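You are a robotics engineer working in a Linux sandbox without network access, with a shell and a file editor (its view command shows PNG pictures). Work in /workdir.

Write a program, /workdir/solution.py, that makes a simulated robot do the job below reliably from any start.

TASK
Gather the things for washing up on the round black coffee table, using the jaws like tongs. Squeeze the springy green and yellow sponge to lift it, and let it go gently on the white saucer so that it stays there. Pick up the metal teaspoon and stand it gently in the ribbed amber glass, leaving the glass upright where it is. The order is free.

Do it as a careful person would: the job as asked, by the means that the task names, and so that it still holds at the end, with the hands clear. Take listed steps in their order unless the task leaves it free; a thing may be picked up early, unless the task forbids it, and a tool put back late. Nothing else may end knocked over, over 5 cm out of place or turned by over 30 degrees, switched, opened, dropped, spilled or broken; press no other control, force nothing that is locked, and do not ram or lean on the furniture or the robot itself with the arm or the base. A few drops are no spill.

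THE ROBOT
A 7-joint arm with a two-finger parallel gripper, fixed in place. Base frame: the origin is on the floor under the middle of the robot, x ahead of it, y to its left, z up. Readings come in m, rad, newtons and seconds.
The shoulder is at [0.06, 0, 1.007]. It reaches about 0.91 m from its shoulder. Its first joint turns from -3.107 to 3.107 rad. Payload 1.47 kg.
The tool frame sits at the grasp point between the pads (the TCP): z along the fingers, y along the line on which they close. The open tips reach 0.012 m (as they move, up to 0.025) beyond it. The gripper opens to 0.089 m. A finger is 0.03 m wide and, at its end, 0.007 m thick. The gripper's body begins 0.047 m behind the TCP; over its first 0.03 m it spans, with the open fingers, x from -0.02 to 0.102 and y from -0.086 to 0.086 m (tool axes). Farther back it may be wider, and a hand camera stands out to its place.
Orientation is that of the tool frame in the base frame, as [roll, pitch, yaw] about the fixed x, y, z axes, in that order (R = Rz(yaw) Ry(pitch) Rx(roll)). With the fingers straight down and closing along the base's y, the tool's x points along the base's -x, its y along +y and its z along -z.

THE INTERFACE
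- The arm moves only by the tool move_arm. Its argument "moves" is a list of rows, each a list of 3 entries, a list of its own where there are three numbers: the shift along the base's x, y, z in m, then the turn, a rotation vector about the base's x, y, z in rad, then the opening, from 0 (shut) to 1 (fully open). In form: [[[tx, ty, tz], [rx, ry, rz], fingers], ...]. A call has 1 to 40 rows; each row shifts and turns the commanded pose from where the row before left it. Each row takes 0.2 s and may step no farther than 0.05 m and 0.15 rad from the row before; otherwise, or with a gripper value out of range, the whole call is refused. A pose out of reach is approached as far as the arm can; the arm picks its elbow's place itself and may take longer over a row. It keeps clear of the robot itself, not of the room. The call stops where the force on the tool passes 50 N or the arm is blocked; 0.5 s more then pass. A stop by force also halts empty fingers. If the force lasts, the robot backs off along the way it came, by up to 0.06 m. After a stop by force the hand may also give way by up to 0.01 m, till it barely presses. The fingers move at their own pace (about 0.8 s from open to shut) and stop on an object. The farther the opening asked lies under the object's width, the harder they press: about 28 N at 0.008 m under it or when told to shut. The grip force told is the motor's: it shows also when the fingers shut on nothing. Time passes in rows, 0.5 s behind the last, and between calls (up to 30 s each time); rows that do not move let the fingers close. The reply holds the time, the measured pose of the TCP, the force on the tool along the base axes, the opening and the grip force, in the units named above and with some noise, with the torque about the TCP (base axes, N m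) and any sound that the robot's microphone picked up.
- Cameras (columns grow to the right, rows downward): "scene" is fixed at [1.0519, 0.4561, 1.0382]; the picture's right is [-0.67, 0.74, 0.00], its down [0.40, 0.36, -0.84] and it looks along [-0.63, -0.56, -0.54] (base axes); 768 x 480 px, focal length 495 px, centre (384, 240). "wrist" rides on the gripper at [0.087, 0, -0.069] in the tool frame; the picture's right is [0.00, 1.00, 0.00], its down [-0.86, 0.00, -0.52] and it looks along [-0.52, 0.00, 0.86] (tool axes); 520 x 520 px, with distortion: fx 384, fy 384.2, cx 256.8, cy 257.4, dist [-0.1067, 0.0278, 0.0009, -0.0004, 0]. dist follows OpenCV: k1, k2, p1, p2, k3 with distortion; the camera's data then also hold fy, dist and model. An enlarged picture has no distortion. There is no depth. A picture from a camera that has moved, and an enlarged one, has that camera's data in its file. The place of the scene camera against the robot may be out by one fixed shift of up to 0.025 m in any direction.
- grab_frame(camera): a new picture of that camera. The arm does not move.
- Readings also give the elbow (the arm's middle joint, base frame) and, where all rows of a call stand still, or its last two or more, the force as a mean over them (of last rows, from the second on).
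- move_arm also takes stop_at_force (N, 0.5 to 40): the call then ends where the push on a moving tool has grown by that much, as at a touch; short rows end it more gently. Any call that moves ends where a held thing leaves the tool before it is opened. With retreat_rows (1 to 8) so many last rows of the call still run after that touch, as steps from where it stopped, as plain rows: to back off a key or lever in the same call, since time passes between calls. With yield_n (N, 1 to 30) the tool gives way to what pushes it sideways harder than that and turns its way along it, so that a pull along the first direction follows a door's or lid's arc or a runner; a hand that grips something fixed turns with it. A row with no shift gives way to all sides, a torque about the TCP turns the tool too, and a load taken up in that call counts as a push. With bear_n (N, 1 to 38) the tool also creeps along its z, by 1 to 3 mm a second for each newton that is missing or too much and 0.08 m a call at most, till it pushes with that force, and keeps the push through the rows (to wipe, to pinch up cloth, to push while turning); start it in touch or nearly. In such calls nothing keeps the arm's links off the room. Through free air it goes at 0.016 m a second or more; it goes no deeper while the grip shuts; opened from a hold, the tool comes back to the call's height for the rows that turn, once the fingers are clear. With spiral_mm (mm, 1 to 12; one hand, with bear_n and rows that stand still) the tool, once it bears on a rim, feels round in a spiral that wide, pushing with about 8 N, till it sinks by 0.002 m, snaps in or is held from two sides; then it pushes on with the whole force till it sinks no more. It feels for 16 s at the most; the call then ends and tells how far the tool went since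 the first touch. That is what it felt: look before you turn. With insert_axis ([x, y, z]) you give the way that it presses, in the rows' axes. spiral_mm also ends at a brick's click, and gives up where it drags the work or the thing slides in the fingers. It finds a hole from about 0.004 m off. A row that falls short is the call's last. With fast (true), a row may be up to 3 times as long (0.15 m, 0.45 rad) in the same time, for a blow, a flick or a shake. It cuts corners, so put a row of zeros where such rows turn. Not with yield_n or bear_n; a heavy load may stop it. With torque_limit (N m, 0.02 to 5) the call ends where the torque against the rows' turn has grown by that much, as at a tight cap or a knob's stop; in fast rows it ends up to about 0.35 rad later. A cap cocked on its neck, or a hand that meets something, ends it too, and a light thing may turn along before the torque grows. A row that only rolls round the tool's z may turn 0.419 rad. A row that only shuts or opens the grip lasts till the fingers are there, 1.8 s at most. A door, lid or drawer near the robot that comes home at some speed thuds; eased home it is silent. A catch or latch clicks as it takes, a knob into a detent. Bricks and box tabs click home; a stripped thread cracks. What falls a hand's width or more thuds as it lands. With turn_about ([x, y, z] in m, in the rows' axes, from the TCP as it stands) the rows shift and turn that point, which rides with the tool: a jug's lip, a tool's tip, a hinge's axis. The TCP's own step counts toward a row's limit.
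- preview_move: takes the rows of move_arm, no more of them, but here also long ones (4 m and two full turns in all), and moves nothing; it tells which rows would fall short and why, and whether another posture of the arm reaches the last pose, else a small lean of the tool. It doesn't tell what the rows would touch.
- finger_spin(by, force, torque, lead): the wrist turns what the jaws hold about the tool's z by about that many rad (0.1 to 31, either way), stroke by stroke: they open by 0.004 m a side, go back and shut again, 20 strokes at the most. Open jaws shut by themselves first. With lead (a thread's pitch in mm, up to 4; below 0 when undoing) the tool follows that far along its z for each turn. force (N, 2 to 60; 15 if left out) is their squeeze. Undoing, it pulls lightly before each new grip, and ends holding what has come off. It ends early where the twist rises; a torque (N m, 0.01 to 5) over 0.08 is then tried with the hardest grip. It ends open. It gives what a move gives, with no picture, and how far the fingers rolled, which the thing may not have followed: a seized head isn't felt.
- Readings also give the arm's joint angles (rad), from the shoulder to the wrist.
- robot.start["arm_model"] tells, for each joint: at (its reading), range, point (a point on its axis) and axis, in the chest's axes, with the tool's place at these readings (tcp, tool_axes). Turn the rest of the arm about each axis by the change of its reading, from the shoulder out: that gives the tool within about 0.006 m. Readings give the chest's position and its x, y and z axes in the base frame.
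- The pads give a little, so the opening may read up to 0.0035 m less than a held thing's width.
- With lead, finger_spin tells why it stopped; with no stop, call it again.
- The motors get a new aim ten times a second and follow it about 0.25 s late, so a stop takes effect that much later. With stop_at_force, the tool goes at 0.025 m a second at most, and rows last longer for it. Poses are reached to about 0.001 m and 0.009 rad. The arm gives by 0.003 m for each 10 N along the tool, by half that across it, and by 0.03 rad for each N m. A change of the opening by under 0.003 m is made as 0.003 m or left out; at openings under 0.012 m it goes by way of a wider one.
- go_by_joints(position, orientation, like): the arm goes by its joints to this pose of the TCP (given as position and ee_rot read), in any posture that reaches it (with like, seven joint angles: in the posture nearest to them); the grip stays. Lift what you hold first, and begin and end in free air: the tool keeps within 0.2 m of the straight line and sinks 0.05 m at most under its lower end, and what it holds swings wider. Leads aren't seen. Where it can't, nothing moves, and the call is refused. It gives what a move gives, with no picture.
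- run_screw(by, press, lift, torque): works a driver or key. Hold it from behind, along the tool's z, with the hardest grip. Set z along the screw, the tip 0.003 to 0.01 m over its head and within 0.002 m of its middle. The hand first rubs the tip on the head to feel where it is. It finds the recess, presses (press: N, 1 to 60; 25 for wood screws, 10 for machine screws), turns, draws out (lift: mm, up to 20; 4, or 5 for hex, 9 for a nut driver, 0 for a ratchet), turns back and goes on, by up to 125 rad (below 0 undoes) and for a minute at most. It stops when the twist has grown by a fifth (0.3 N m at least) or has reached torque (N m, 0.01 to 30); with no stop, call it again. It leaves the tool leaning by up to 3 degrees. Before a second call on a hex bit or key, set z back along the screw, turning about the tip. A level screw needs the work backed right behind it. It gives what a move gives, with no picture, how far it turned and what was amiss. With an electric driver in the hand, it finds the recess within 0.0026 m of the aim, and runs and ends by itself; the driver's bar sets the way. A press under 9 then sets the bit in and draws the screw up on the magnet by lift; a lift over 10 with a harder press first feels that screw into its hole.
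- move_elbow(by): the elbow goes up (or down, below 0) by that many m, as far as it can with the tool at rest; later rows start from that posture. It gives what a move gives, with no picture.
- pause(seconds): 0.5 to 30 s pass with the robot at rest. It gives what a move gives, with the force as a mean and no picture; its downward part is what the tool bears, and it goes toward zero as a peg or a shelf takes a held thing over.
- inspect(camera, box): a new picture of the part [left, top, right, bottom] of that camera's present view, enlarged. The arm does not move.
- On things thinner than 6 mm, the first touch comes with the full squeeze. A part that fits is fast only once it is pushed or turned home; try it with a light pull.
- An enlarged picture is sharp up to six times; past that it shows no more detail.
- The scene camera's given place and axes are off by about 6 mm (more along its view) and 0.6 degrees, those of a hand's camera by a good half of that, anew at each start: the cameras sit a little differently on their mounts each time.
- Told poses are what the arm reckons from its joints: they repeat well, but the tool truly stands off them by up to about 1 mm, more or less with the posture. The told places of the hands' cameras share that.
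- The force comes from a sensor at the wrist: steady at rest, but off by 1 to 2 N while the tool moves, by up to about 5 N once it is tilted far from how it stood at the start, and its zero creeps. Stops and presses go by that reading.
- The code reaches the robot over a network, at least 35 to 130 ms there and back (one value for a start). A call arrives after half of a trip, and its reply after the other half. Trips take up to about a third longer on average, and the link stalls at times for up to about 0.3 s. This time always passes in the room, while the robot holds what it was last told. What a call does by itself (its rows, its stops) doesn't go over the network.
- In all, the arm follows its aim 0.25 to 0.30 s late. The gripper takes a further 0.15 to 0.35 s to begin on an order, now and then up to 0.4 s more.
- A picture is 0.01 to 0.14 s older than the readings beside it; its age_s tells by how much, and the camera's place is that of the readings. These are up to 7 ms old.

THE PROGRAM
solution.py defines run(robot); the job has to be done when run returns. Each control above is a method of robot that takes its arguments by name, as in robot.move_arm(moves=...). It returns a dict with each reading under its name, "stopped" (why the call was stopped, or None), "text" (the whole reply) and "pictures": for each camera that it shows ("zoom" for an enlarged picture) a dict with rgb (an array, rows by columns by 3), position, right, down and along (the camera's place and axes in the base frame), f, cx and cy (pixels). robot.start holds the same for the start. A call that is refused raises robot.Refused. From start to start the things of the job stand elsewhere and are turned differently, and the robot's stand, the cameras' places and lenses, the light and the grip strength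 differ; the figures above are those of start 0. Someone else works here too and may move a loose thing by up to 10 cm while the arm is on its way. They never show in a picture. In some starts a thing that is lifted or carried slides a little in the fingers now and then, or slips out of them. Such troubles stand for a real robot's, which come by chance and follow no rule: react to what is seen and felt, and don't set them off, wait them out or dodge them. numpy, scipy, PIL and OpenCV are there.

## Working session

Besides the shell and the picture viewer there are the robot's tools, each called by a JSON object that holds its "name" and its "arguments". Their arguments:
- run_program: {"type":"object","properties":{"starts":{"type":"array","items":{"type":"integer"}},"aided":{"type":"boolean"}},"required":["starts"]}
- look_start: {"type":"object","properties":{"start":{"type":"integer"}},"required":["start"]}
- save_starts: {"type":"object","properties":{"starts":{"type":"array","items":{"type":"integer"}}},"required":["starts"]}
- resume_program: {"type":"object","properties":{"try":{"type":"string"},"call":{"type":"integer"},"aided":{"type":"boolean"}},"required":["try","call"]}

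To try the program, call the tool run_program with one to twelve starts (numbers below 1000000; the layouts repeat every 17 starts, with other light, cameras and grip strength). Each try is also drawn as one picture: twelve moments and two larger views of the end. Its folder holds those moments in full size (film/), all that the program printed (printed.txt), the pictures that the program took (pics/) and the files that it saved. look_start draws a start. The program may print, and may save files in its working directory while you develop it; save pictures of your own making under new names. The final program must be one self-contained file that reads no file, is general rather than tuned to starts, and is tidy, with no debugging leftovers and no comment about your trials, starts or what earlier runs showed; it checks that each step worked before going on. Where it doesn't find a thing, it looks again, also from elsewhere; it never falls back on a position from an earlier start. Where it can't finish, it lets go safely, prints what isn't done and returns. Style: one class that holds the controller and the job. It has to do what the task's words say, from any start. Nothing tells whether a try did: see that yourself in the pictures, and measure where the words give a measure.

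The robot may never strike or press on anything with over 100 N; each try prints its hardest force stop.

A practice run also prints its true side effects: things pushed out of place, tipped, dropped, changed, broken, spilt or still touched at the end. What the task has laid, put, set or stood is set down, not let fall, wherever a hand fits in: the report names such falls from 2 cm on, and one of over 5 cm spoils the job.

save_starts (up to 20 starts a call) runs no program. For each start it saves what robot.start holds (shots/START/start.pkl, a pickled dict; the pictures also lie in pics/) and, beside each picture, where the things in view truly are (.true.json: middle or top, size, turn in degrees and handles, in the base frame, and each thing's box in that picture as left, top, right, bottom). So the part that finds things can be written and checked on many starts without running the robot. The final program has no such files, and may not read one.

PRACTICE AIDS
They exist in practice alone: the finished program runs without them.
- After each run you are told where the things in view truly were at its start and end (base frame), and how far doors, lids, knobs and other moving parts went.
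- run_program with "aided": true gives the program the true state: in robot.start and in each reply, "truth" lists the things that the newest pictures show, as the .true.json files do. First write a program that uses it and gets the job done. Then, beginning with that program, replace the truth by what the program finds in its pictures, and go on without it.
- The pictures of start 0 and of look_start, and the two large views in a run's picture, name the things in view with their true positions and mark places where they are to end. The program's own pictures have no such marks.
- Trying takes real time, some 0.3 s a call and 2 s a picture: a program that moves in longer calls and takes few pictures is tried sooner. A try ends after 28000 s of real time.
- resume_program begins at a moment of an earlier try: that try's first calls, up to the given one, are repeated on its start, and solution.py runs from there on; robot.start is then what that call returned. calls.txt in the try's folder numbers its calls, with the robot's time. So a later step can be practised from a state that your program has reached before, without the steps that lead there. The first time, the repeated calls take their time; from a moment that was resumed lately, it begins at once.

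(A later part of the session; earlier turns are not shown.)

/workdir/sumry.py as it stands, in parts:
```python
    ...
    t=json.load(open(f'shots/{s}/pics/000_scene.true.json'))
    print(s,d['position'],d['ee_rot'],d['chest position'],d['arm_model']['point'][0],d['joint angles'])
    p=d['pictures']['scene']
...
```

{"name": "run_program", "arguments": {"starts": [0], "aided": true}}

```text
start 0: the program ran to its end; ended at 52 s after 42 calls; force stops 0; side effects: none; picture: runs/003_start0/film.png
truly, at the start (base frame, m): sponge middle [0.698, 0.165, 0.441]; saucer middle [0.512, 0.074, 0.435], turned 45.0 degrees; teaspoon middle [0.653, -0.039, 0.432], turned 135.0 degrees; used amber glass middle [0.605, -0.218, 0.486], turned -144.0 degrees; used clear glass middle [0.506, -0.081, 0.484], turned 45.0 degrees
truly, at the end (base frame, m): sponge middle [0.698, 0.165, 0.441]; saucer middle [0.512, 0.074, 0.435], turned 45.0 degrees; teaspoon middle [0.653, -0.039, 0.432], turned 135.0 degrees; used amber glass middle [0.605, -0.218, 0.486], turned -144.0 degrees; used clear glass middle [0.506, -0.081, 0.484], turned 45.0 degrees; used paper cup middle [0.773, -0.036, 0.464], turned 165.0 degrees; round coffee table middle [0.641, -0.027, 0.212], turned 45.0 degrees
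]
chest axes: [[1.0, 0.0, 0.0], [0.0, 1.0, 0.0], [0.0, 0.0, 1.0]]
move [0.55 0.   0.7 ] [0.5496, -0.0016, 0.7] [-0.579, 0.668, 0.546, 2.108, -0.661, 0.543, 1.295] None 0.0887
move [0.55 0.   0.7 ] [0.5501, 0.0002, 0.7] [-0.569, 0.665, 0.541, 2.11, -0.672, 0.536, 1.302] None 0.0887
move [0.55 0.   0.7 ] [0.5501, 0.0001, 0.7] [-0.569, 0.665, 0.541, 2.11, -0.672, 0.536, 1.302] None 0.0264
move [0.55 0.   0.7 ] [0.5501, 0.0001, 0.7001] [-0.567, 0.665, 0.538, 2.112, -0.67, 0.536, 1.309] None 0.0264
move [0.55 0.   0.7 ] [0.5497, 0.0, 0.7] [-0.569, 0.667, 0.541, 2.107, -0.667, 0.546, 1.3] None 0.0
move [0.55 0.   0.7 ] [0.5498, 0.0, 0.7] [-0.569, 0.667, 0.541, 2.107, -0.667, 0.546, 1.3] None 0.0
move [0.55 0.   0.7 ] [0.5501, -0.0003, 0.6995] [-0.805, 0.799, 0.791, 2.079, -0.946, 0.672, -0.103] None 0.0887
move [0.55 0.   0.7 ] [0.55, -0.0002, 0.7007] [-0.801, 0.798, 0.791, 2.073, -0.941, 0.684, -0.105] None 0.0887
move [0.55 0.   0.7 ] [0.5499, 0.0, 0.6994] [-0.803, 0.798, 0.789, 2.079, -0.946, 0.672, -0.103] None 0.0272
move [0.55 0.   0.7 ] [0.5497, 0.0001, 0.7004] [-0.805, 0.796, 0.791, 2.08, -0.942, 0.674, -0.105] None 0.0272
move [0.55 0.   0.7 ] [0.5503, 0.0003, 0.6995] [-0.796, 0.799, 0.787, 2.072, -0.941, 0.684, -0.103] None 0.0
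move [0.55 0.   0.7 ] [0.5498, -0.0, 0.7] [-0.799, 0.794, 0.787, 2.079, -0.948, 0.674, -0.103] None 0.0
move [0.55 0.   0.75] [0.5504, -0.0003, 0.7503] [-0.782, 0.614, 0.787, 2.124, -0.707, 0.682, 0.485] None 0.0887
move [ 0.626 -0.066  0.628] [0.6257, -0.0666, 0.6278] [-1.094, 1.3, 0.787, 1.857, -1.07, 0.237, -0.545] None 0.0887
move [ 0.679 -0.013  0.648] [0.6792, -0.0127, 0.6484] [-0.705, 1.201, 0.775, 1.576, -0.981, 0.656, -0.332] None 0.0887
move [0.55 0.   0.72] [0.5496, 0.0006, 0.7192] [-0.867, 0.782, 0.873, 2.089, -0.942, 0.73, -0.157] None 0.0887
move [0.55 0.   0.72] [0.5498, 0.0001, 0.7209] [-0.634, 0.63, 0.616, 2.121, -0.656, 0.59, 1.243] None 0.0887
move [ 0.55 -0.1   0.72] [0.5497, -0.1007, 0.7199] [-0.513, 0.562, 0.298, 2.107, -0.319, 0.517, 2.384] None 0.0887
move [ 0.562 -0.13   0.645] [0.5622, -0.1293, 0.6453] [-0.653, 0.808, 0.328, 2.037, -0.34, 0.286, 2.251] None 0.0887
move [ 0.55 -0.1   0.72] [0.5502, -0.1007, 0.7203] [-0.51, 0.56, 0.295, 2.107, -0.316, 0.515, 2.377] None 0.0887
move [ 0.632 -0.191  0.682] [0.6323, -0.1903, 0.681] [-0.197, 1.141, 0.052, 1.122, -0.504, 1.26, 2.44] None 0.0887
move [ 0.501 -0.256  0.652] [0.5009, -0.256, 0.6525] [-0.988, 0.775, 0.361, 2.145, -0.248, 0.145, 2.297] None 0.0887
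```

```bash
cd /workdir; cat > grid.py <<'E'
import pickle,numpy as np,cv2
from scipy.spatial.transform import Rotation as Rot
log=pickle.load(open('runs/003_start0/shape.pkl','rb'))
def proj(c,P):
    d=np.array(P)-c['position']; z=d@c['along']; return np.stack([c['cx']+c['f']*(d@c['right'])/z,c['cy']+c['f']*(d@c['down'])/z],-1)
out=[]
for nm,c,p,e,w in log[:6]:
    R=Rot.from_euler('xyz',e)
    a,b=np.meshgrid(np.arange(-0.125,0.125,0.0005),np.arange(-0.2,0.05,0.0005))
    L=np.stack([a,0*a,b],-1) if 'side' in nm else np.stack([0*a,a,b],-1)
    P=L@R.as_matrix().T+p
    u=proj(c,P).astype(np.float32)
    im=cv2.remap(c['rgb'],u[...,0],u[...,1],cv2.INTER_LINEAR)
    im=(255*(im/255.)**0.6).astype(np.uint8)
    for k in range(10,500,40):
        cv2.line(im,(k,0),(k,499),(255,0,0) if k==250 else (0,255,0),1); cv2.putText(im,str((k-250)//2),(k+1,10),0,0.3,(255,255,0))
    for k in range(0,500,40):
        cv2.line(im,(0,k),(499,k),(255,0,0) if k==400 else (0,255,0),1); cv2.putText(im,str((k-400)//2),(1,k-1),0,0.3,(255,255,0))
    out.append(im)
cv2.imwrite('/tmp/a.png',np.vstack([np.hstack(out[:3]),np.hstack(out[3:])])[...,::-1])
ims=[l[1]['rgb'] for l in log[6:11]]+[log[11][1]['rgb'][:,124:644]]
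ims[-1]=np.pad(ims[-1],((0,40),(0,0),(0,0)))
print([i.shape for i in ims])
cv2.imwrite('/tmp/b.png',np.vstack([np.hstack(ims[:3]),np.hstack(ims[3:])])[...,::-1])
E
python3 grid.py
```

```text
[(520, 520, 3), (520, 520, 3), (520, 520, 3), (520, 520, 3), (520, 520, 3), (520, 520, 3)]
```

View /tmp/a.png

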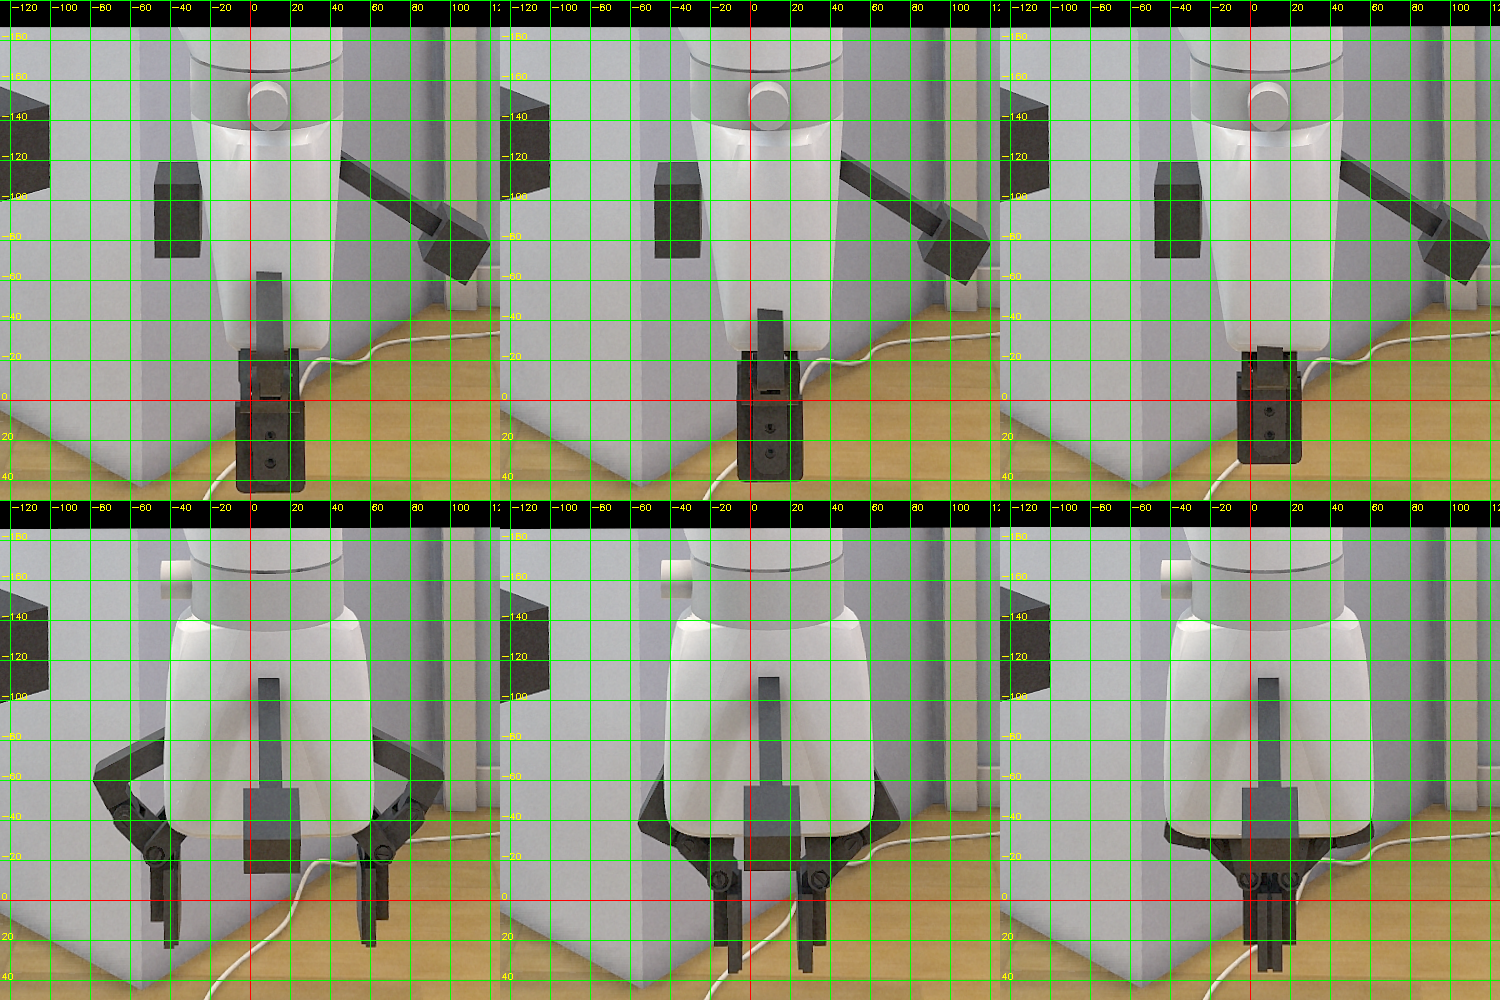

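View /tmp/b.png

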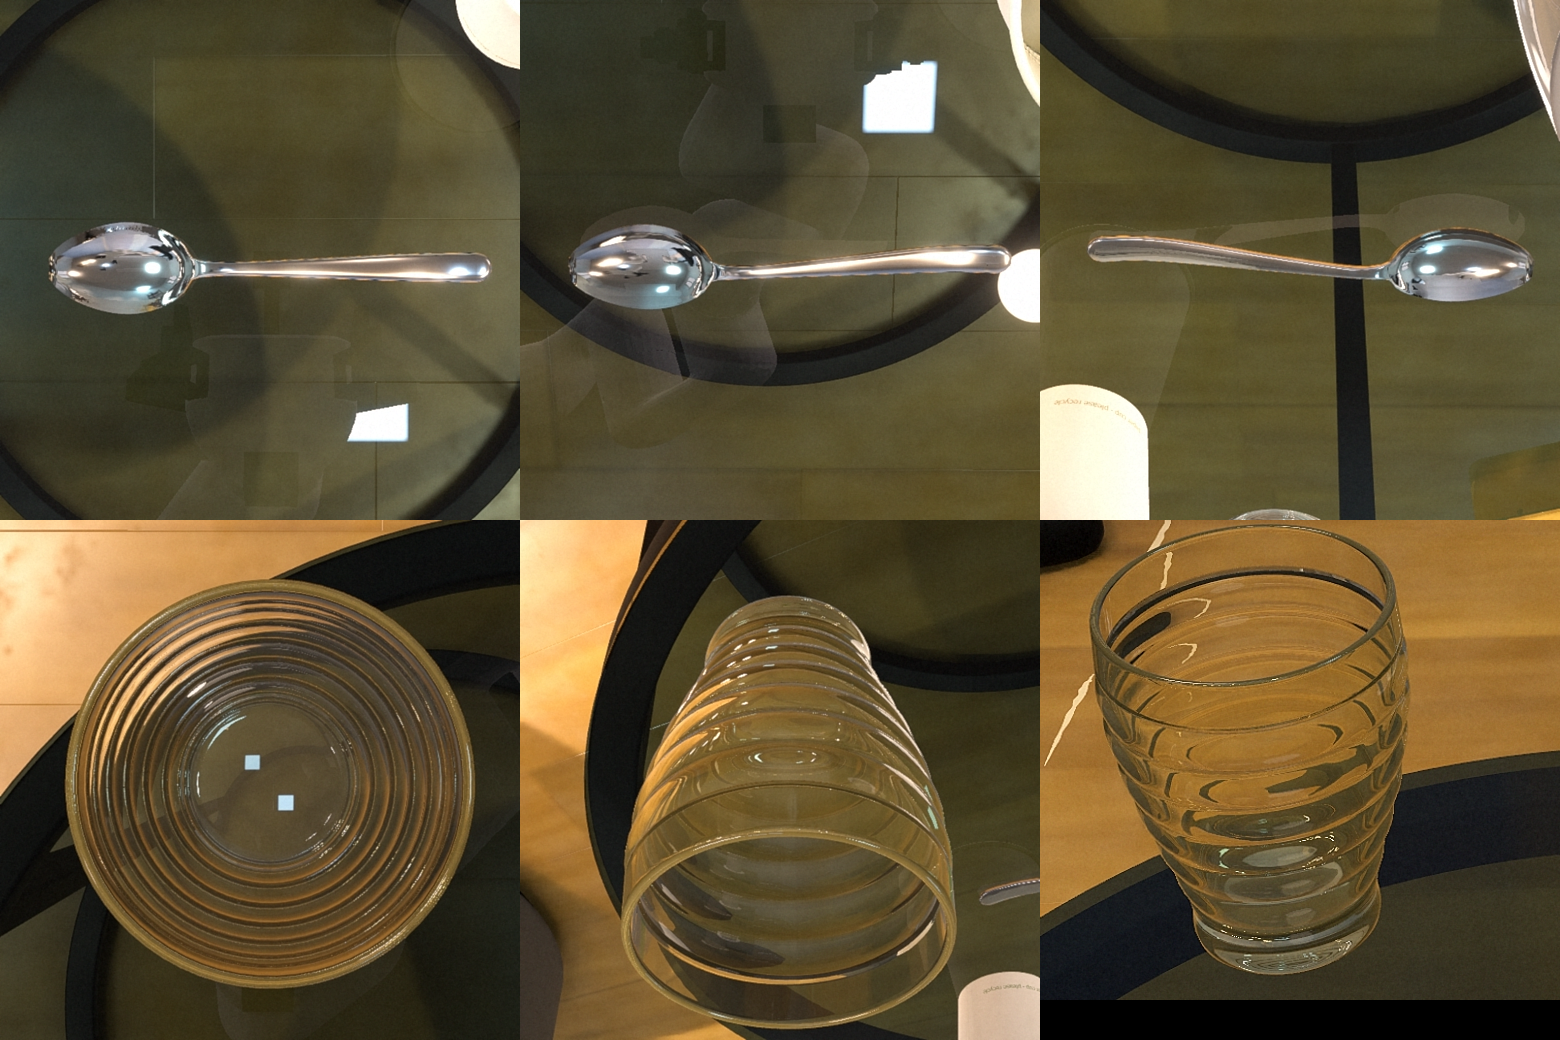

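```bash
cd /workdir; cat > t1.py <<'E'
import pickle,numpy as np,cv2,json
from PIL import Image
def proj(c,P):
    d=np.array(P)-c['position']; z=d@np.array(c['along']); x=(d@np.array(c['right']))/z; y=(d@np.array(c['down']))/z
    if 'dist' in c:
        k1,k2,p1,p2,k3=c['dist']; r=x*x+y*y; g=1+k1*r+k2*r*r
        x,y=x*g+2*p1*x*y+p2*(r+2*x*x),y*g+p1*(r+2*y*y)+2*p2*x*y
    return np.stack([c['cx']+c['f']*x,c['cy']+c.get('fy',c['f'])*y],-1)
def warp(c,ctr,z,half,res):
    a=np.arange(-half,half,res); X,Y=np.meshgrid(a+ctr[0],a+ctr[1])
    u=proj(c,np.stack([X,Y,0*X+z],-1)).astype(np.float32)
    return cv2.remap(c['rgb'],u[...,0],u[...,1],cv2.INTER_LINEAR)
if __name__=='__main__':
    c=json.load(open('runs/002_start0/pics/002_wrist.json')); c['rgb']=np.array(Image.open('runs/002_start0/pics/002_wrist.png').convert('RGB'))
    im=warp(c,(0.641,-0.027),0.425,0.3,0.001)
    for r in (220,240,250,260): cv2.circle(im,(300,300),r,(0,255,0),1)
    log=pickle.load(open('runs/003_start0/shape.pkl','rb'))
    sp=[]
    for nm,c,*_ in log[6:9]:
        a,b=np.meshgrid(np.arange(-0.08,0.08,0.0002),np.arange(-0.02,0.02,0.0002))
        d=np.array([-1,1,0])/2**.5;n=np.array([-1,-1,0])/2**.5
        P=np.array([0.653,-0.039,0.425])+a[...,None]*d+b[...,None]*n
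        u=proj(c,P).astype(np.float32); w=cv2.remap(c['rgb'],u[...,0],u[...,1],cv2.INTER_LINEAR)
        for k in range(0,800,50): cv2.line(w,(k,0),(k,199),(0,255,0),1)
        for k in range(0,200,50): cv2.line(w,(0,k),(799,k),(0,255,0),1)
        sp.append(w); v=c['position']-[0.653,-0.039,0.425]; print(nm,v@d,v@n,v[2],v@n/v[2])
    cv2.imwrite('/tmp/a.png',np.hstack([im,np.vstack(sp)])[...,::-1])
E
python3 t1.py
```

```text
spoon_top -0.0010606601717798368 0.0013435028842544248 0.3057 0.004394840969101814
spoon_70 -0.00042426406871190307 -0.10847018023401635 0.30670000000000003 -0.3536686672123128
spoon_50 -0.00021213203435595392 0.22464782438296615 0.27430000000000004 0.8189858708821222
```

View /tmp/a.png

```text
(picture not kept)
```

```bash
cd /workdir; mkdir -p parts; cat > parts/00_head.py <<'E'
"""Put the sponge on the saucer and stand the teaspoon in the ribbed amber glass.

Lengths are in metres and angles in radians. A pose is (x, y, z, yaw, pitch, roll): yaw is the
heading of the hand's camera side, and pitch leans the fingers from straight down toward that side.
"""
import itertools

import cv2
import numpy as np
from scipy import ndimage, optimize
from scipy.spatial.transform import Rotation

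# The hand.
FULL_OPENING = 0.0887
FINGER_HALF_WIDTH = 0.015
CAMERA_PLACE = np.array([0.087, 0.0, -0.069])
CAMERA_LEAN = np.radians(31.1)

# The furniture and the things on it.
TABLE_Z, TABLE_RADIUS = 0.425, 0.25
SAUCER_RADIUS, SAUCER_HEIGHT, SAUCER_SEAT = 0.0745, 0.020, 0.011
SPONGE_LENGTH, SPONGE_WIDTH, SPONGE_HEIGHT = 0.090, 0.060, 0.031
GLASS_RADIUS, GLASS_HEIGHT, GLASS_FLOOR, GLASS_WALL = 0.045, 0.122, 0.012, 0.005
SPOON_LENGTH = 0.140
# The lying spoon: distance from the handle's end, half width and height of its edge.
SPOON_SHAPE = np.array([
    [0, 0.5, 2.0], [1, 2.6, 2.0], [3, 4.2, 2.0], [10, 4.4, 1.8], [20, 4.3, 2.4], [30, 4.1, 4.0],
    [45, 3.6, 7.0], [60, 3.1, 10.5], [75, 2.6, 12.5], [87, 2.4, 12.5], [93, 3.0, 11.0],
    [96, 7.0, 10.0], [101, 11.0, 9.0], [108, 13.8, 8.0], [116, 14.5, 7.5], [124, 13.4, 7.5],
    [131, 10.6, 7.5], [137, 6.2, 7.5], [140, 0.5, 7.5]]) / 1000

# Heights of the grasp point at which the hand, or the hand and its load, clear all the things.
TRAVEL_Z = TABLE_Z + 0.30
HOVER_Z = TABLE_Z + 0.19


class Trouble(Exception):
    """A step did not work out; the text says what was seen or felt."""


class WashingUp:
    """The controller of the arm and the job that it does."""

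    def __init__(self, robot):
        self.robot = robot
        self.reading = robot.start
        self.opening = robot.start["width"]
        model = robot.start["arm_model"]
        chest = np.array(robot.start["chest axes"])
        self.joint_zero = np.array(model["at"])
        self.joint_range = np.array(model["range"])
        self.joint_points = np.array(model["point"]) @ chest + robot.start["chest position"]
        self.joint_axes = np.array(model["axis"]) @ chest
        self.joint_axes /= np.linalg.norm(self.joint_axes, axis=1, keepdims=True)
        self.tool_zero = (np.array(robot.start["position"]),
                          Rotation.from_euler("xyz", robot.start["ee_rot"]).as_matrix())
        self.shoulder = self.joint_points[0]
        self.mount = np.zeros(6)
        self.table = None
        self.things = {}

E
cat > parts/10_arm.py <<'E'
    # ---------------------------------------------------------------- kinematics

    @staticmethod
    def axes_of(poses):
        """The tool's axes (columns) at one pose or at many."""
        poses = np.asarray(poses, float)
        angles = poses.reshape(-1, 6)[:, 3:] * [1, -1, 1] + [0, 0, np.pi]
        return Rotation.from_euler("ZYX", angles).as_matrix().reshape(poses.shape[:-1] + (3, 3))

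    @staticmethod
    def wrap(angle):
        return (angle + np.pi) % (2 * np.pi) - np.pi

    @staticmethod
    def heading(yaw):
        return np.stack([np.cos(yaw), np.sin(yaw)], -1)

    @staticmethod
    def at_height(poses, z):
        poses = np.array(poses, float)
        poses[..., 2] = z
        return poses

    def pose(self):
        """The pose that the arm reads now."""
        axes = Rotation.from_euler("xyz", self.reading["ee_rot"]) * Rotation.from_euler("x", -np.pi)
        return np.r_[self.reading["position"], axes.as_euler("ZYX") * [1, -1, 1]]

    def joints(self):
        return np.array(self.reading["joint angles"], float)

    def to_world(self, poses, points):
        """Points of the tool frame in the base frame, for one pose or for many."""
        poses = np.asarray(poses, float)
        return points @ np.swapaxes(self.axes_of(poses), -1, -2) + poses[..., None, :3]

    def forward(self, joints):
        """The tool's place and axes, the Jacobian and the joints' places for many postures."""
        turn = np.tile(np.eye(3), (len(joints), 1, 1))
        shift = np.zeros((len(joints), 3))
        axes, places = [], []
        for axis, point, angle in zip(self.joint_axes, self.joint_points, (joints - self.joint_zero).T):
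            axes.append(turn @ axis)
            places.append(turn @ point + shift)
            turn = turn @ Rotation.from_rotvec(angle[:, None] * axis).as_matrix()
            shift = places[-1] - turn @ point
        axes, places = np.stack(axes, 1), np.stack(places, 1)
        tcp = turn @ self.tool_zero[0] + shift
        jacobian = np.concatenate([np.cross(axes, tcp[:, None] - places), axes], 2).transpose(0, 2, 1)
        return tcp, turn @ self.tool_zero[1], jacobian, places

    def solve(self, poses, joints, rounds):
        """Damped least squares from the given postures: the postures found and their slack.

        The slack is the least room to a joint's end or to the stretched arm, and below 0
        where the pose is not reached.
        """
        wanted = self.axes_of(poses)
        for left in range(rounds, -1, -1):
            tcp, axes, jacobian, places = self.forward(joints)
            twist = Rotation.from_matrix(wanted @ axes.transpose(0, 2, 1)).as_rotvec()
            error = np.hstack([poses[:, :3] - tcp, twist])
            if left:
                gram = jacobian @ jacobian.transpose(0, 2, 1) + 1e-4 * np.eye(6)
                step = (jacobian.transpose(0, 2, 1) @ np.linalg.solve(gram, error[..., None]))[..., 0]
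                joints = joints + step / np.maximum(1, np.abs(step).max(1, keepdims=True) / 0.4)
        room = np.minimum(joints - self.joint_range[:, 0], self.joint_range[:, 1] - joints).min(1)
        bend = joints[:, 3] - STRETCHED_ELBOW
        missed = np.abs(error * [1, 1, 1, 0.2, 0.2, 0.2]).max(1) > 0.002
        crowded = self.arm_clearance(places, tcp) < 0
        return joints, np.where(missed | crowded, -1.0, np.minimum(room, bend))

    def postures(self, poses):
        """For each pose several elbow-up postures: (poses, variants, 7) and their slack."""
        poses = np.asarray(poses, float).reshape(-1, 6)
        bearing = np.arctan2(*(poses[:, :2] - self.shoulder[:2]).T[::-1])
        swivel = np.array([0.0, -0.6, 0.6])
        seeds = np.tile([0, 0.8, 0, 1.9, 0, 0.7, 0.0], (len(poses), len(swivel), 1))
        seeds[..., 0] = bearing[:, None] - swivel
        seeds[..., 2] = swivel
        seeds[..., 4] = -swivel
        seeds[..., 6] = self.wrap(bearing - poses[:, 3])[:, None]
        many = np.repeat(poses, len(swivel), 0)
        joints, _ = self.solve(many, seeds.reshape(-1, 7), 14)
        joints, slack = self.solve(many, self.wrap(joints), 1)
        return joints.reshape(seeds.shape), slack.reshape(seeds.shape[:2])

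    def follow(self, routes, joints):
        """Trace routes (routes, waypoints, 6) from the postures: end postures and least slack."""
        slack = np.full(len(routes), np.inf)
        for start, end in zip(routes.transpose(1, 0, 2), routes.transpose(1, 0, 2)[1:]):
            steps = int(np.abs((end - start) * [15, 15, 15, 4, 4, 4]).max()) + 1
            for share in np.arange(1, steps + 1) / steps:
                joints, now = self.solve(start + share * (end - start), joints, 2)
                slack = np.minimum(slack, now)
        return joints, slack

    # ---------------------------------------------------------------- clearance

    @staticmethod
    def reach_of_tips(opening):
        """How far the finger tips stand beyond the grasp point; they swing out as they shut."""
        return np.sqrt(0.055 ** 2 - (opening / 2 - 0.0089) ** 2) - 0.030

    def hand_parts(self, opening):
        """The hand as tapered blocks, each two rectangles (x0, x1, y0, y1, z), fingers first."""
        pad, tip, half = opening / 2, self.reach_of_tips(opening), FINGER_HALF_WIDTH
        finger = np.array([
            [[-half, half, pad, pad + 0.007, tip], [-half, half, pad, pad + 0.007, tip - 0.014]],
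            [[-half, half, pad, pad + 0.014, tip - 0.014], [-half, half, pad, pad + 0.018, tip - 0.050]],
            [[-half, half, pad, pad + 0.020, tip - 0.050], [-half, half, 0.02, pad + 0.050, tip - 0.070]],
            [[-0.008, 0.008, 0.03, pad + 0.050, tip - 0.070], [-0.008, 0.008, 0.03, pad + 0.035, tip - 0.10]]])
        body = np.array([
            [[-0.021, 0.021, -0.052, 0.052, -0.046], [-0.039, 0.039, -0.053, 0.053, -0.150]],
            [[-0.039, 0.039, -0.055, 0.055, -0.150], [-0.045, 0.045, -0.055, 0.055, -0.190]],
            [[-0.058, -0.030, -0.022, 0.022, -0.080], [-0.058, -0.030, -0.022, 0.022, -0.127]],
            [[0.076, 0.105, -0.014, 0.014, -0.060], [0.075, 0.112, -0.014, 0.014, -0.098]],
            [[0.075, 0.090, -0.006, 0.006, -0.085], [0.030, 0.045, -0.006, 0.006, -0.132]]])
        return np.concatenate([finger, finger * [1, 1, -1, -1, 1], body])

    def hand_points(self, opening):
        """Points on the hand's surface, in the tool frame."""
        points = []
        for near, far in self.hand_parts(opening):
            for share in np.linspace(0, 1, int(abs(far[4] - near[4]) / 0.009) + 2):
                x0, x1, y0, y1, z = near + share * (far - near)
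                xs = np.linspace(x0, x1, int(abs(x1 - x0) / 0.016) + 2)
                ys = np.linspace(y0, y1, int(abs(y1 - y0) / 0.016) + 2)
                points += [(x, y, z) for x in xs for y in ys
                           if share == 0 or x in (x0, x1) or y in (y0, y1)]
        return np.array(points)

    def columns(self, without=()):
        """The things as upright cylinders: rows of x, y, radius and the height of the top."""
        rows = []
        for name, thing in self.things.items():
            if name in without:
                continue
            along = self.heading(thing.get("yaw", 0.0))
            rows += [(*(thing["xy"] + step * along), thing["radius"], thing["top"])
                     for step in thing.get("spread", (0.0,))]
        return np.array(rows).reshape(-1, 4)

    def distance_to_things(self, points, without=()):
        """For each set of points the least distance to a thing, also while rising straight up."""
        least = np.full(points.shape[:-2], 1.0)
        for x, y, radius, top in self.columns(without):
            aside = np.hypot(points[..., 0] - x, points[..., 1] - y) - radius
            above = points[..., 2] - top
            gap = np.hypot(np.maximum(aside, 0), np.maximum(above, 0)) + np.minimum(np.maximum(aside, above), 0)
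            least = np.minimum(least, gap.min(-1))
        return least

    def hand_clearance(self, poses, opening, without=()):
        """The hand's least distance to the things, and that of all but its fingers to the table."""
        points = self.hand_points(opening)
        world = self.to_world(poses, points)
        over_table = world[..., points[:, 2] < -0.04, 2].min(-1) - TABLE_Z - 0.008
        return np.minimum(self.distance_to_things(world, without), over_table)

    def arm_clearance(self, places, tcp):
        """The room that wrist and forearm keep from the things, the table and the robot's own stand."""
        wrist = np.stack([places[:, 6], places[:, 5], (places[:, 5] + places[:, 6]) / 2,
                          0.7 * places[:, 5] + 0.3 * places[:, 3]], 1)
        from_things = np.minimum(self.distance_to_things(wrist), wrist[..., 2].min(1) - TABLE_Z) - 0.07
        both = np.concatenate([wrist[:, :3], tcp[:, None]], 1)
        from_stand = np.linalg.norm(both[..., :2] - self.shoulder[:2], axis=2).min(1) - 0.20
        return np.minimum(from_things, from_stand)

    # ---------------------------------------------------------------- motion

    def move(self, *waypoints, pace=1.0, opening=None, **options):
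        """Go through the waypoints in straight lines; True if a stop ended it early."""
        self.opening = self.opening if opening is None else opening
        route = np.array([self.pose(), *waypoints])
        route[0, 3] = route[1, 3] + self.wrap(route[0, 3] - route[1, 3])
        poses = [route[0]]
        for start, end in zip(route, route[1:]):
            size = max(np.linalg.norm((end - start)[:3]) / 0.045, np.abs((end - start)[3:]).sum() / 0.14)
            steps = int(1.25 * size / pace) + 1
            share = np.arange(1, steps + 1) / steps
            share -= 0.24 * np.sin(2 * np.pi * share) / (2 * np.pi)
            poses += list(start + share[:, None] * (end - start))
        poses = np.array(poses)
        for first in range(1, len(poses), 40):
            part = np.vstack([self.pose(), poses[first:first + 40]])
            axes = Rotation.from_matrix(self.axes_of(part))
            shifts, turns = np.diff(part[:, :3], axis=0), (axes[1:] * axes[:-1].inv()).as_rotvec()
            shifts /= np.maximum(1, np.linalg.norm(shifts, axis=1, keepdims=True) / 0.0495)
            turns /= np.maximum(1, np.linalg.norm(turns, axis=1, keepdims=True) / 0.1495)
            rows = [[s.tolist(), t.tolist(), self.grip_value()] for s, t in zip(shifts, turns)]
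            self.reading = self.robot.move_arm(moves=rows, **options)
            if self.reading["stopped"]:
                return True
        return False

    def grip_value(self):
        return float(np.clip(self.opening / FULL_OPENING, 0, 1))

    def offset_from(self, pose):
        """How far the tool stands from a pose; a radian counts as 0.2 m."""
        now = self.pose()
        turn = Rotation.from_matrix(self.axes_of(now) @ self.axes_of(pose).T).magnitude()
        return max(np.linalg.norm(now[:3] - pose[:3]), 0.2 * turn)

    def go(self, *waypoints, **options):
        """A move through free air, which has to arrive."""
        if self.move(*waypoints, **options):
            raise Trouble(f"the arm was stopped ({self.reading['stopped']})")
        if self.offset_from(waypoints[-1]) > 0.008:
            raise Trouble("the arm fell short of its aim")

    def set_fingers(self, opening, stages=1):
        """Open or shut the fingers with the hand at rest."""
        widths = np.linspace(min(self.opening, FULL_OPENING), opening, stages + 1)[1:]
        rows = []
        for self.opening in [*widths, opening, opening]:
            rows.append([[0, 0, 0], [0, 0, 0], self.grip_value()])
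        self.reading = self.robot.move_arm(moves=rows)

    def rise(self, z):
        """Go straight up to at least this height."""
        now = self.pose()
        if now[2] < z - 0.003:
            self.move(self.at_height(now, z), pace=0.7)

    def travel(self, pose, like=None):
        """Take the empty hand above the things to a pose, in a posture near the one given."""
        if like is None:
            joints, slack = (part[0] for part in self.postures(pose))
            if slack.max() <= 0:
                raise Trouble("a pose is out of reach")
            like = joints[np.argmax(np.minimum(slack, 0.3) - 0.02 * np.abs(joints[:, 2]))]
        self.rise(HOVER_Z)
        now = self.pose()
        now[3] = pose[3] + self.wrap(now[3] - pose[3])
        turns = 2 * np.pi * np.array([0, -1, 1])
        routes = np.array([[now + [0, 0, 0, turn, 0, 0], pose] for turn in turns])
        ends, slack = self.follow(routes, np.tile(self.joints(), (len(turns), 1)))
        between = routes[:, :1] + np.linspace(0, 1, 12)[:, None] * (routes[:, 1:] - routes[:, :1])
        clear = self.to_world(between, self.hand_points(self.opening))[..., 2].min((1, 2)) > HOVER_Z - 0.05
        direct = (slack > 0.1) & clear & (np.abs(ends - like).max(1) < 0.7)
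        if direct.any():
            route = routes[np.argmax(direct)]
            self.move((route[0] + route[1]) / 2, pose) if abs(route[0, 3] - pose[3]) > 3 else self.move(pose)
            if self.offset_from(pose) < 0.008:
                return
        self.rise(TRAVEL_Z)
        high = self.at_height(pose, max(pose[2], TRAVEL_Z))
        like = self.solve(high[None], like[None], 8)[0][0]
        self.reading = self.robot.go_by_joints(
            position=high[:3].tolist(), like=like.tolist(),
            orientation=Rotation.from_matrix(self.axes_of(high)).as_euler("xyz").tolist())
        self.go(pose)

E
sed -i 's/^CAMERA_LEAN = .*/&\nSTRETCHED_ELBOW = 0.45/' parts/00_head.py
cat > /tmp/k.py <<'E'
import pickle,numpy as np,time
src=open('parts/00_head.py').read()+open('parts/10_arm.py').read(); exec(src)
class R: start=pickle.load(open('shots/0/start.pkl','rb'))
w=WashingUp(R)
q=np.array([[-0.197, 1.141, 0.052, 1.122, -0.504, 1.26, 2.44],[-1.094, 1.3, 0.787, 1.857, -1.07, 0.237, -0.545]])
print(w.forward(q)[0], w.pose(), len(w.hand_points(0.03)))
q=np.tile([0,0.8,0,1.9,0,0.7,0.],(12,1)); q[:,3]=np.linspace(0,1.1,12)
p=w.forward(q)[3]; print(np.c_[q[:,3],np.linalg.norm(p[:,5]-p[:,0],axis=1)].round(4))
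t=time.time();j,s=w.postures([[0.55,0,0.7,y,0,0] for y in np.radians([0,-45,90,170,180])]);print(j.round(2),s.round(2),time.time()-t)
E
python3 /tmp/k.py
```

```text
[[ 0.63264412 -0.19019379  0.68143961]
 [ 0.62569956 -0.0661105   0.62796939]] [ 4.22800000e-01 -3.16000000e-01  8.45900000e-01  3.14118531e+00
 -0.00000000e+00  4.07346410e-04] 921
[[0.     0.636 ]
 [0.1    0.6416]
 [0.2    0.6456]
 [0.3    0.6481]
 [0.4    0.6489]
 [0.5    0.648 ]
 [0.6    0.6456]
 [0.7    0.6416]
 [0.8    0.636 ]
 [0.9    0.6288]
 [1.     0.62  ]
 [1.1    0.6098]]
[[[ 0.    0.56  0.    2.15 -0.    0.43 -0.  ]
  [ 0.53  0.65 -0.5   2.12  0.62  0.52 -0.44]
  [-0.53  0.65  0.5   2.12 -0.62  0.52  0.43]]

 [[ 0.    0.56  0.    2.15  0.    0.43  0.79]
  [ 0.53  0.65 -0.5   2.12  0.62  0.52  0.35]
  [-0.53  0.65  0.5   2.12 -0.62  0.52  1.22]]

 [[-0.    0.57 -0.    2.15 -0.    0.43 -1.57]
  [ 0.53  0.65 -0.5   2.12  0.62  0.52 -2.01]
  [-0.53  0.65  0.5   2.11 -0.62  0.52 -1.14]]

 [[ 0.    0.57  0.    2.15 -0.    0.43 -2.97]
  [ 0.53  0.65 -0.5   2.11  0.62  0.52  2.88]
  [-0.53  0.65  0.5   2.11 -0.62  0.52 -2.53]]

 [[ 0.    0.57  0.    2.15 -0.    0.43 -3.14]
  [ 0.53  0.65 -0.5   2.11  0.62  0.52  2.71]
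  [-0.53  0.65  0.5   2.11 -0.62  0.52 -2.71]]] [[ 1.01  1.04  1.04]
 [ 1.01  1.04  1.04]
 [ 1.01  1.04  1.04]
 [ 0.09  0.17  0.52]
 [-0.09  0.35  0.35]] 0.005031585693359375
```

```bash
cd /workdir; cat > parts/20_camera.py <<'E'
    # ---------------------------------------------------------------- pictures

    def keep(self, picture, on_hand):
        """Note with a picture where the arm stood when it was taken."""
        return dict(picture, on_hand=on_hand, pose=self.pose(), joints=self.joints(),
                    opening=max(self.reading["width"], 0.0))

    def photograph(self, camera="wrist"):
        return self.keep(self.robot.grab_frame(camera=camera)["pictures"][camera], camera == "wrist")

    def view_pose(self, point, yaw, slant, distance, raised=0.08):
        """The pose whose camera sees a point from that side, a little above the picture's middle."""
        pose = np.array([0, 0, 0, yaw, CAMERA_LEAN - slant - raised, 0])
        camera = point + distance * np.r_[np.sin(slant) * self.heading(yaw), np.cos(slant)]
        pose[:3] = camera - self.axes_of(pose) @ CAMERA_PLACE
        return pose

    def look_from(self, pose):
        self.travel(pose)
        self.reading = self.robot.pause(seconds=0.5)
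        return self.photograph()

    def project(self, picture, points, mount=None):
        """Pixels of points in the base frame; NaN where they lie outside the lens's field."""
        axes = np.array([picture["right"], picture["down"], picture["along"]])
        local = (points - np.asarray(picture["position"])) @ axes.T
        if picture["on_hand"]:
            mount = self.mount if mount is None else mount
            local = (local - mount[:3]) @ Rotation.from_rotvec(mount[3:]).as_matrix()
        depth = np.where(local[..., 2] > 0.005, local[..., 2], np.nan)
        x, y = local[..., 0] / depth, local[..., 1] / depth
        if "dist" in picture:
            k1, k2, p1, p2, k3 = picture["dist"]
            r2 = x * x + y * y
            gain = 1 + r2 * (k1 + r2 * (k2 + r2 * k3))
            x, y = (x * gain + 2 * p1 * x * y + p2 * (r2 + 2 * x * x),
                    y * gain + p1 * (r2 + 2 * y * y) + 2 * p2 * x * y)
        return np.stack([picture["cx"] + picture["f"] * x,
                         picture["cy"] + picture.get("fy", picture["f"]) * y], -1)

    def bearing(self, xy):
        """The direction in which a place lies from the shoulder."""
        return np.arctan2(xy[1] - self.shoulder[1], xy[0] - self.shoulder[0])

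E
cat > build.sh <<'E'
#!/bin/bash
# usage: build.sh part...  -> solution.py
cd /workdir; cat "$@" > solution.py; python3 -m py_compile solution.py && wc -l solution.py
E
chmod +x build.sh
cat > parts/x_gather.py <<'E'
    def gather(self):
        import pickle
        T={}
        def upd(r):
            for t in r.get('truth',[]): T[t['name']]=t
        upd(self.robot.start)
        out={'scene':self.keep(self.robot.start['pictures']['scene'],False),'start':{k:v for k,v in self.robot.start.items() if k!='pictures'}}
        c=np.mean([T[n]['centre'][:2] for n in ('sponge','used amber glass')],0)*0.7+0.3*np.array(T['teaspoon']['centre'][:2])
        def shot(pose):
            try: p=self.look_from(pose)
            except (Trouble,self.robot.Refused) as e: print('fail',e,pose.round(2)); return None
            r=self.robot.pause(seconds=0.5); upd(r); p['truth']=dict(T); return p
        shot(self.view_pose(np.r_[c,0.46],self.bearing(c)+2.6,0.3,0.53))
        if 'round coffee table' in T: c=np.array(T['round coffee table']['centre'][:2])
        else: print('no table')
        out['survey']=[shot(self.view_pose(np.r_[c,0.46],self.bearing(c)+a,0.3,0.53)) for a in np.radians([150,90,30,-30,-90,-150])]
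        s=np.array(T['teaspoon']['centre']); 
        out['spoon']=[shot(self.view_pose(s,self.bearing(s)+a,0.25,0.30)) for a in np.radians([-120,0,120])]
        for n in ('used amber glass','used smoked glass'):
            s=np.array(T[n]['centre'])+[0,0,0.061]
            out[n]=[shot(self.view_pose(s,self.bearing(s)+a,sl,0.24)) for a,sl in ((0.3,0.0),)]
        s=np.array(T['sponge']['centre']); 
        out['sponge']=[shot(self.view_pose(s,self.bearing(s)+a,0.0,0.30)) for a in np.radians([0])]
        out['truth']=T
        pickle.dump(out,open('data.pkl','wb'))
        print('t',self.reading['t'])

def run(robot):
    WashingUp(robot).gather()
E
./build.sh parts/00_head.py parts/10_arm.py parts/20_camera.py parts/x_gather.py
```

```text
390 solution.py
```

{"name": "run_program", "arguments": {"starts": [0,1,2], "aided": true}}

```text
start 0: the program ran to its end; ended at 86 s after 61 calls; force stops 0; side effects: none; picture: runs/004_start0/film.png
truly, at the start (base frame, m): sponge middle [0.698, 0.165, 0.441]; saucer middle [0.512, 0.074, 0.435], turned 45.0 degrees; teaspoon middle [0.653, -0.039, 0.432], turned 135.0 degrees; used amber glass middle [0.605, -0.218, 0.486], turned -144.0 degrees; used clear glass middle [0.506, -0.081, 0.484], turned 45.0 degrees
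truly, at the end (base frame, m): sponge middle [0.698, 0.165, 0.441]; saucer middle [0.512, 0.074, 0.435], turned 45.0 degrees; teaspoon middle [0.653, -0.039, 0.432], turned 135.0 degrees; used amber glass middle [0.605, -0.218, 0.486], turned -144.0 degrees; used smoked glass middle [0.776, 0.066, 0.486], turned 45.0 degrees; used paper cup middle [0.773, -0.036, 0.464], turned 165.0 degrees; used clear glass middle [0.506, -0.081, 0.484], turned 45.0 degrees; round coffee table middle [0.641, -0.027, 0.212], turned 45.0 degrees
no table
t 85.2

start 1: the program ran to its end; ended at 66 s after 54 calls; force stops 0; side effects: none; picture: runs/004_start1/film.png
truly, at the start (base frame, m): sponge middle [0.44, 0.387, 0.441]; saucer middle [0.314, 0.45, 0.435], turned 45.0 degrees; teaspoon middle [0.462, 0.155, 0.432], turned 37.0 degrees; used amber glass middle [0.398, 0.218, 0.486], turned -126.0 degrees; used clear glass middle [0.308, 0.295, 0.484], turned 45.0 degrees; used paper cup middle [0.575, 0.34, 0.464], turned 165.0 degrees; used smoked glass middle [0.578, 0.442, 0.486], turned 45.0 degrees
truly, at the end (base frame, m): sponge middle [0.44, 0.387, 0.441]; saucer middle [0.314, 0.45, 0.435], turned 45.0 degrees; teaspoon middle [0.462, 0.155, 0.432], turned 37.0 degrees; used amber glass middle [0.398, 0.218, 0.486], turned -126.0 degrees; used clear glass middle [0.308, 0.295, 0.484], turned 45.0 degrees; used paper cup middle [0.575, 0.34, 0.464], turned 165.0 degrees; used smoked glass middle [0.578, 0.442, 0.486], turned 45.0 degrees; round coffee table middle [0.443, 0.349, 0.212], turned 45.0 degrees
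no table
fail a pose is out of reach [0.37 0.18 0.69 0.87 0.46 0.  ]
t 65.2

start 2: the program ran to its end; ended at 72 s after 56 calls; force stops 0; side effects: none; picture: runs/004_start2/film.png
truly, at the start (base frame, m): sponge middle [0.57, 0.048, 0.441]; saucer middle [0.686, 0.133, 0.435], turned -135.0 degrees; teaspoon middle [0.537, 0.216, 0.432], turned 56.0 degrees; used amber glass middle [0.578, 0.369, 0.486], turned 55.0 degrees; used smoked glass middle [0.421, 0.141, 0.486], turned -135.0 degrees
truly, at the end (base frame, m): sponge middle [0.57, 0.048, 0.441]; saucer middle [0.686, 0.133, 0.435], turned -135.0 degrees; teaspoon middle [0.537, 0.216, 0.432], turned 56.0 degrees; used amber glass middle [0.578, 0.369, 0.486], turned 55.0 degrees; used smoked glass middle [0.421, 0.141, 0.486], turned -135.0 degrees; used paper cup middle [0.424, 0.243, 0.464], turned -15.0 degrees; used clear glass middle [0.691, 0.288, 0.484], turned -135.0 degrees; round coffee table middle [0.556, 0.234, 0.212], turned -135.0 degrees
no table
fail a pose is out of reach [0.38 0.11 0.69 0.67 0.46 0.  ]
t 70.4
```

```bash
cd /workdir; ls runs; ls runs/*_start1; df -h . | tail -1
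```

```text
002_start0
003_start0
004_start0
004_start1
004_start2
calls.txt
data.pkl
film
film.png
pics
printed.txt
solution.py
/dev/vda        252G  1.5G   80G   2% /
```

```bash
cd /workdir; cat > show.py <<'E'
import pickle,sys,numpy as np,cv2
def tile(ims,cols,out,scale=1.0):
    ims=[i if i.ndim==3 else np.dstack([i]*3) for i in ims]
    h=max(i.shape[0] for i in ims);w=max(i.shape[1] for i in ims)
    ims=[np.pad(i,((0,h-i.shape[0]),(0,w-i.shape[1]),(0,0))) for i in ims]
    while len(ims)%cols: ims.append(np.zeros_like(ims[0]))
    S=np.vstack([np.hstack(ims[k:k+cols]) for k in range(0,len(ims),cols)])
    if scale!=1: S=cv2.resize(S,None,fx=scale,fy=scale,interpolation=cv2.INTER_AREA)
    cv2.imwrite(out,S[...,::-1])
if __name__=='__main__':
    d=pickle.load(open(sys.argv[1]+'/data.pkl','rb'))
    tile([p['rgb'] for k in ('survey','spoon','used amber glass','used smoked glass','sponge') for p in d[k] if p],4,'/tmp/a.png',0.75)
E
python3 show.py runs/004_start2
```

```text
(no output)
```

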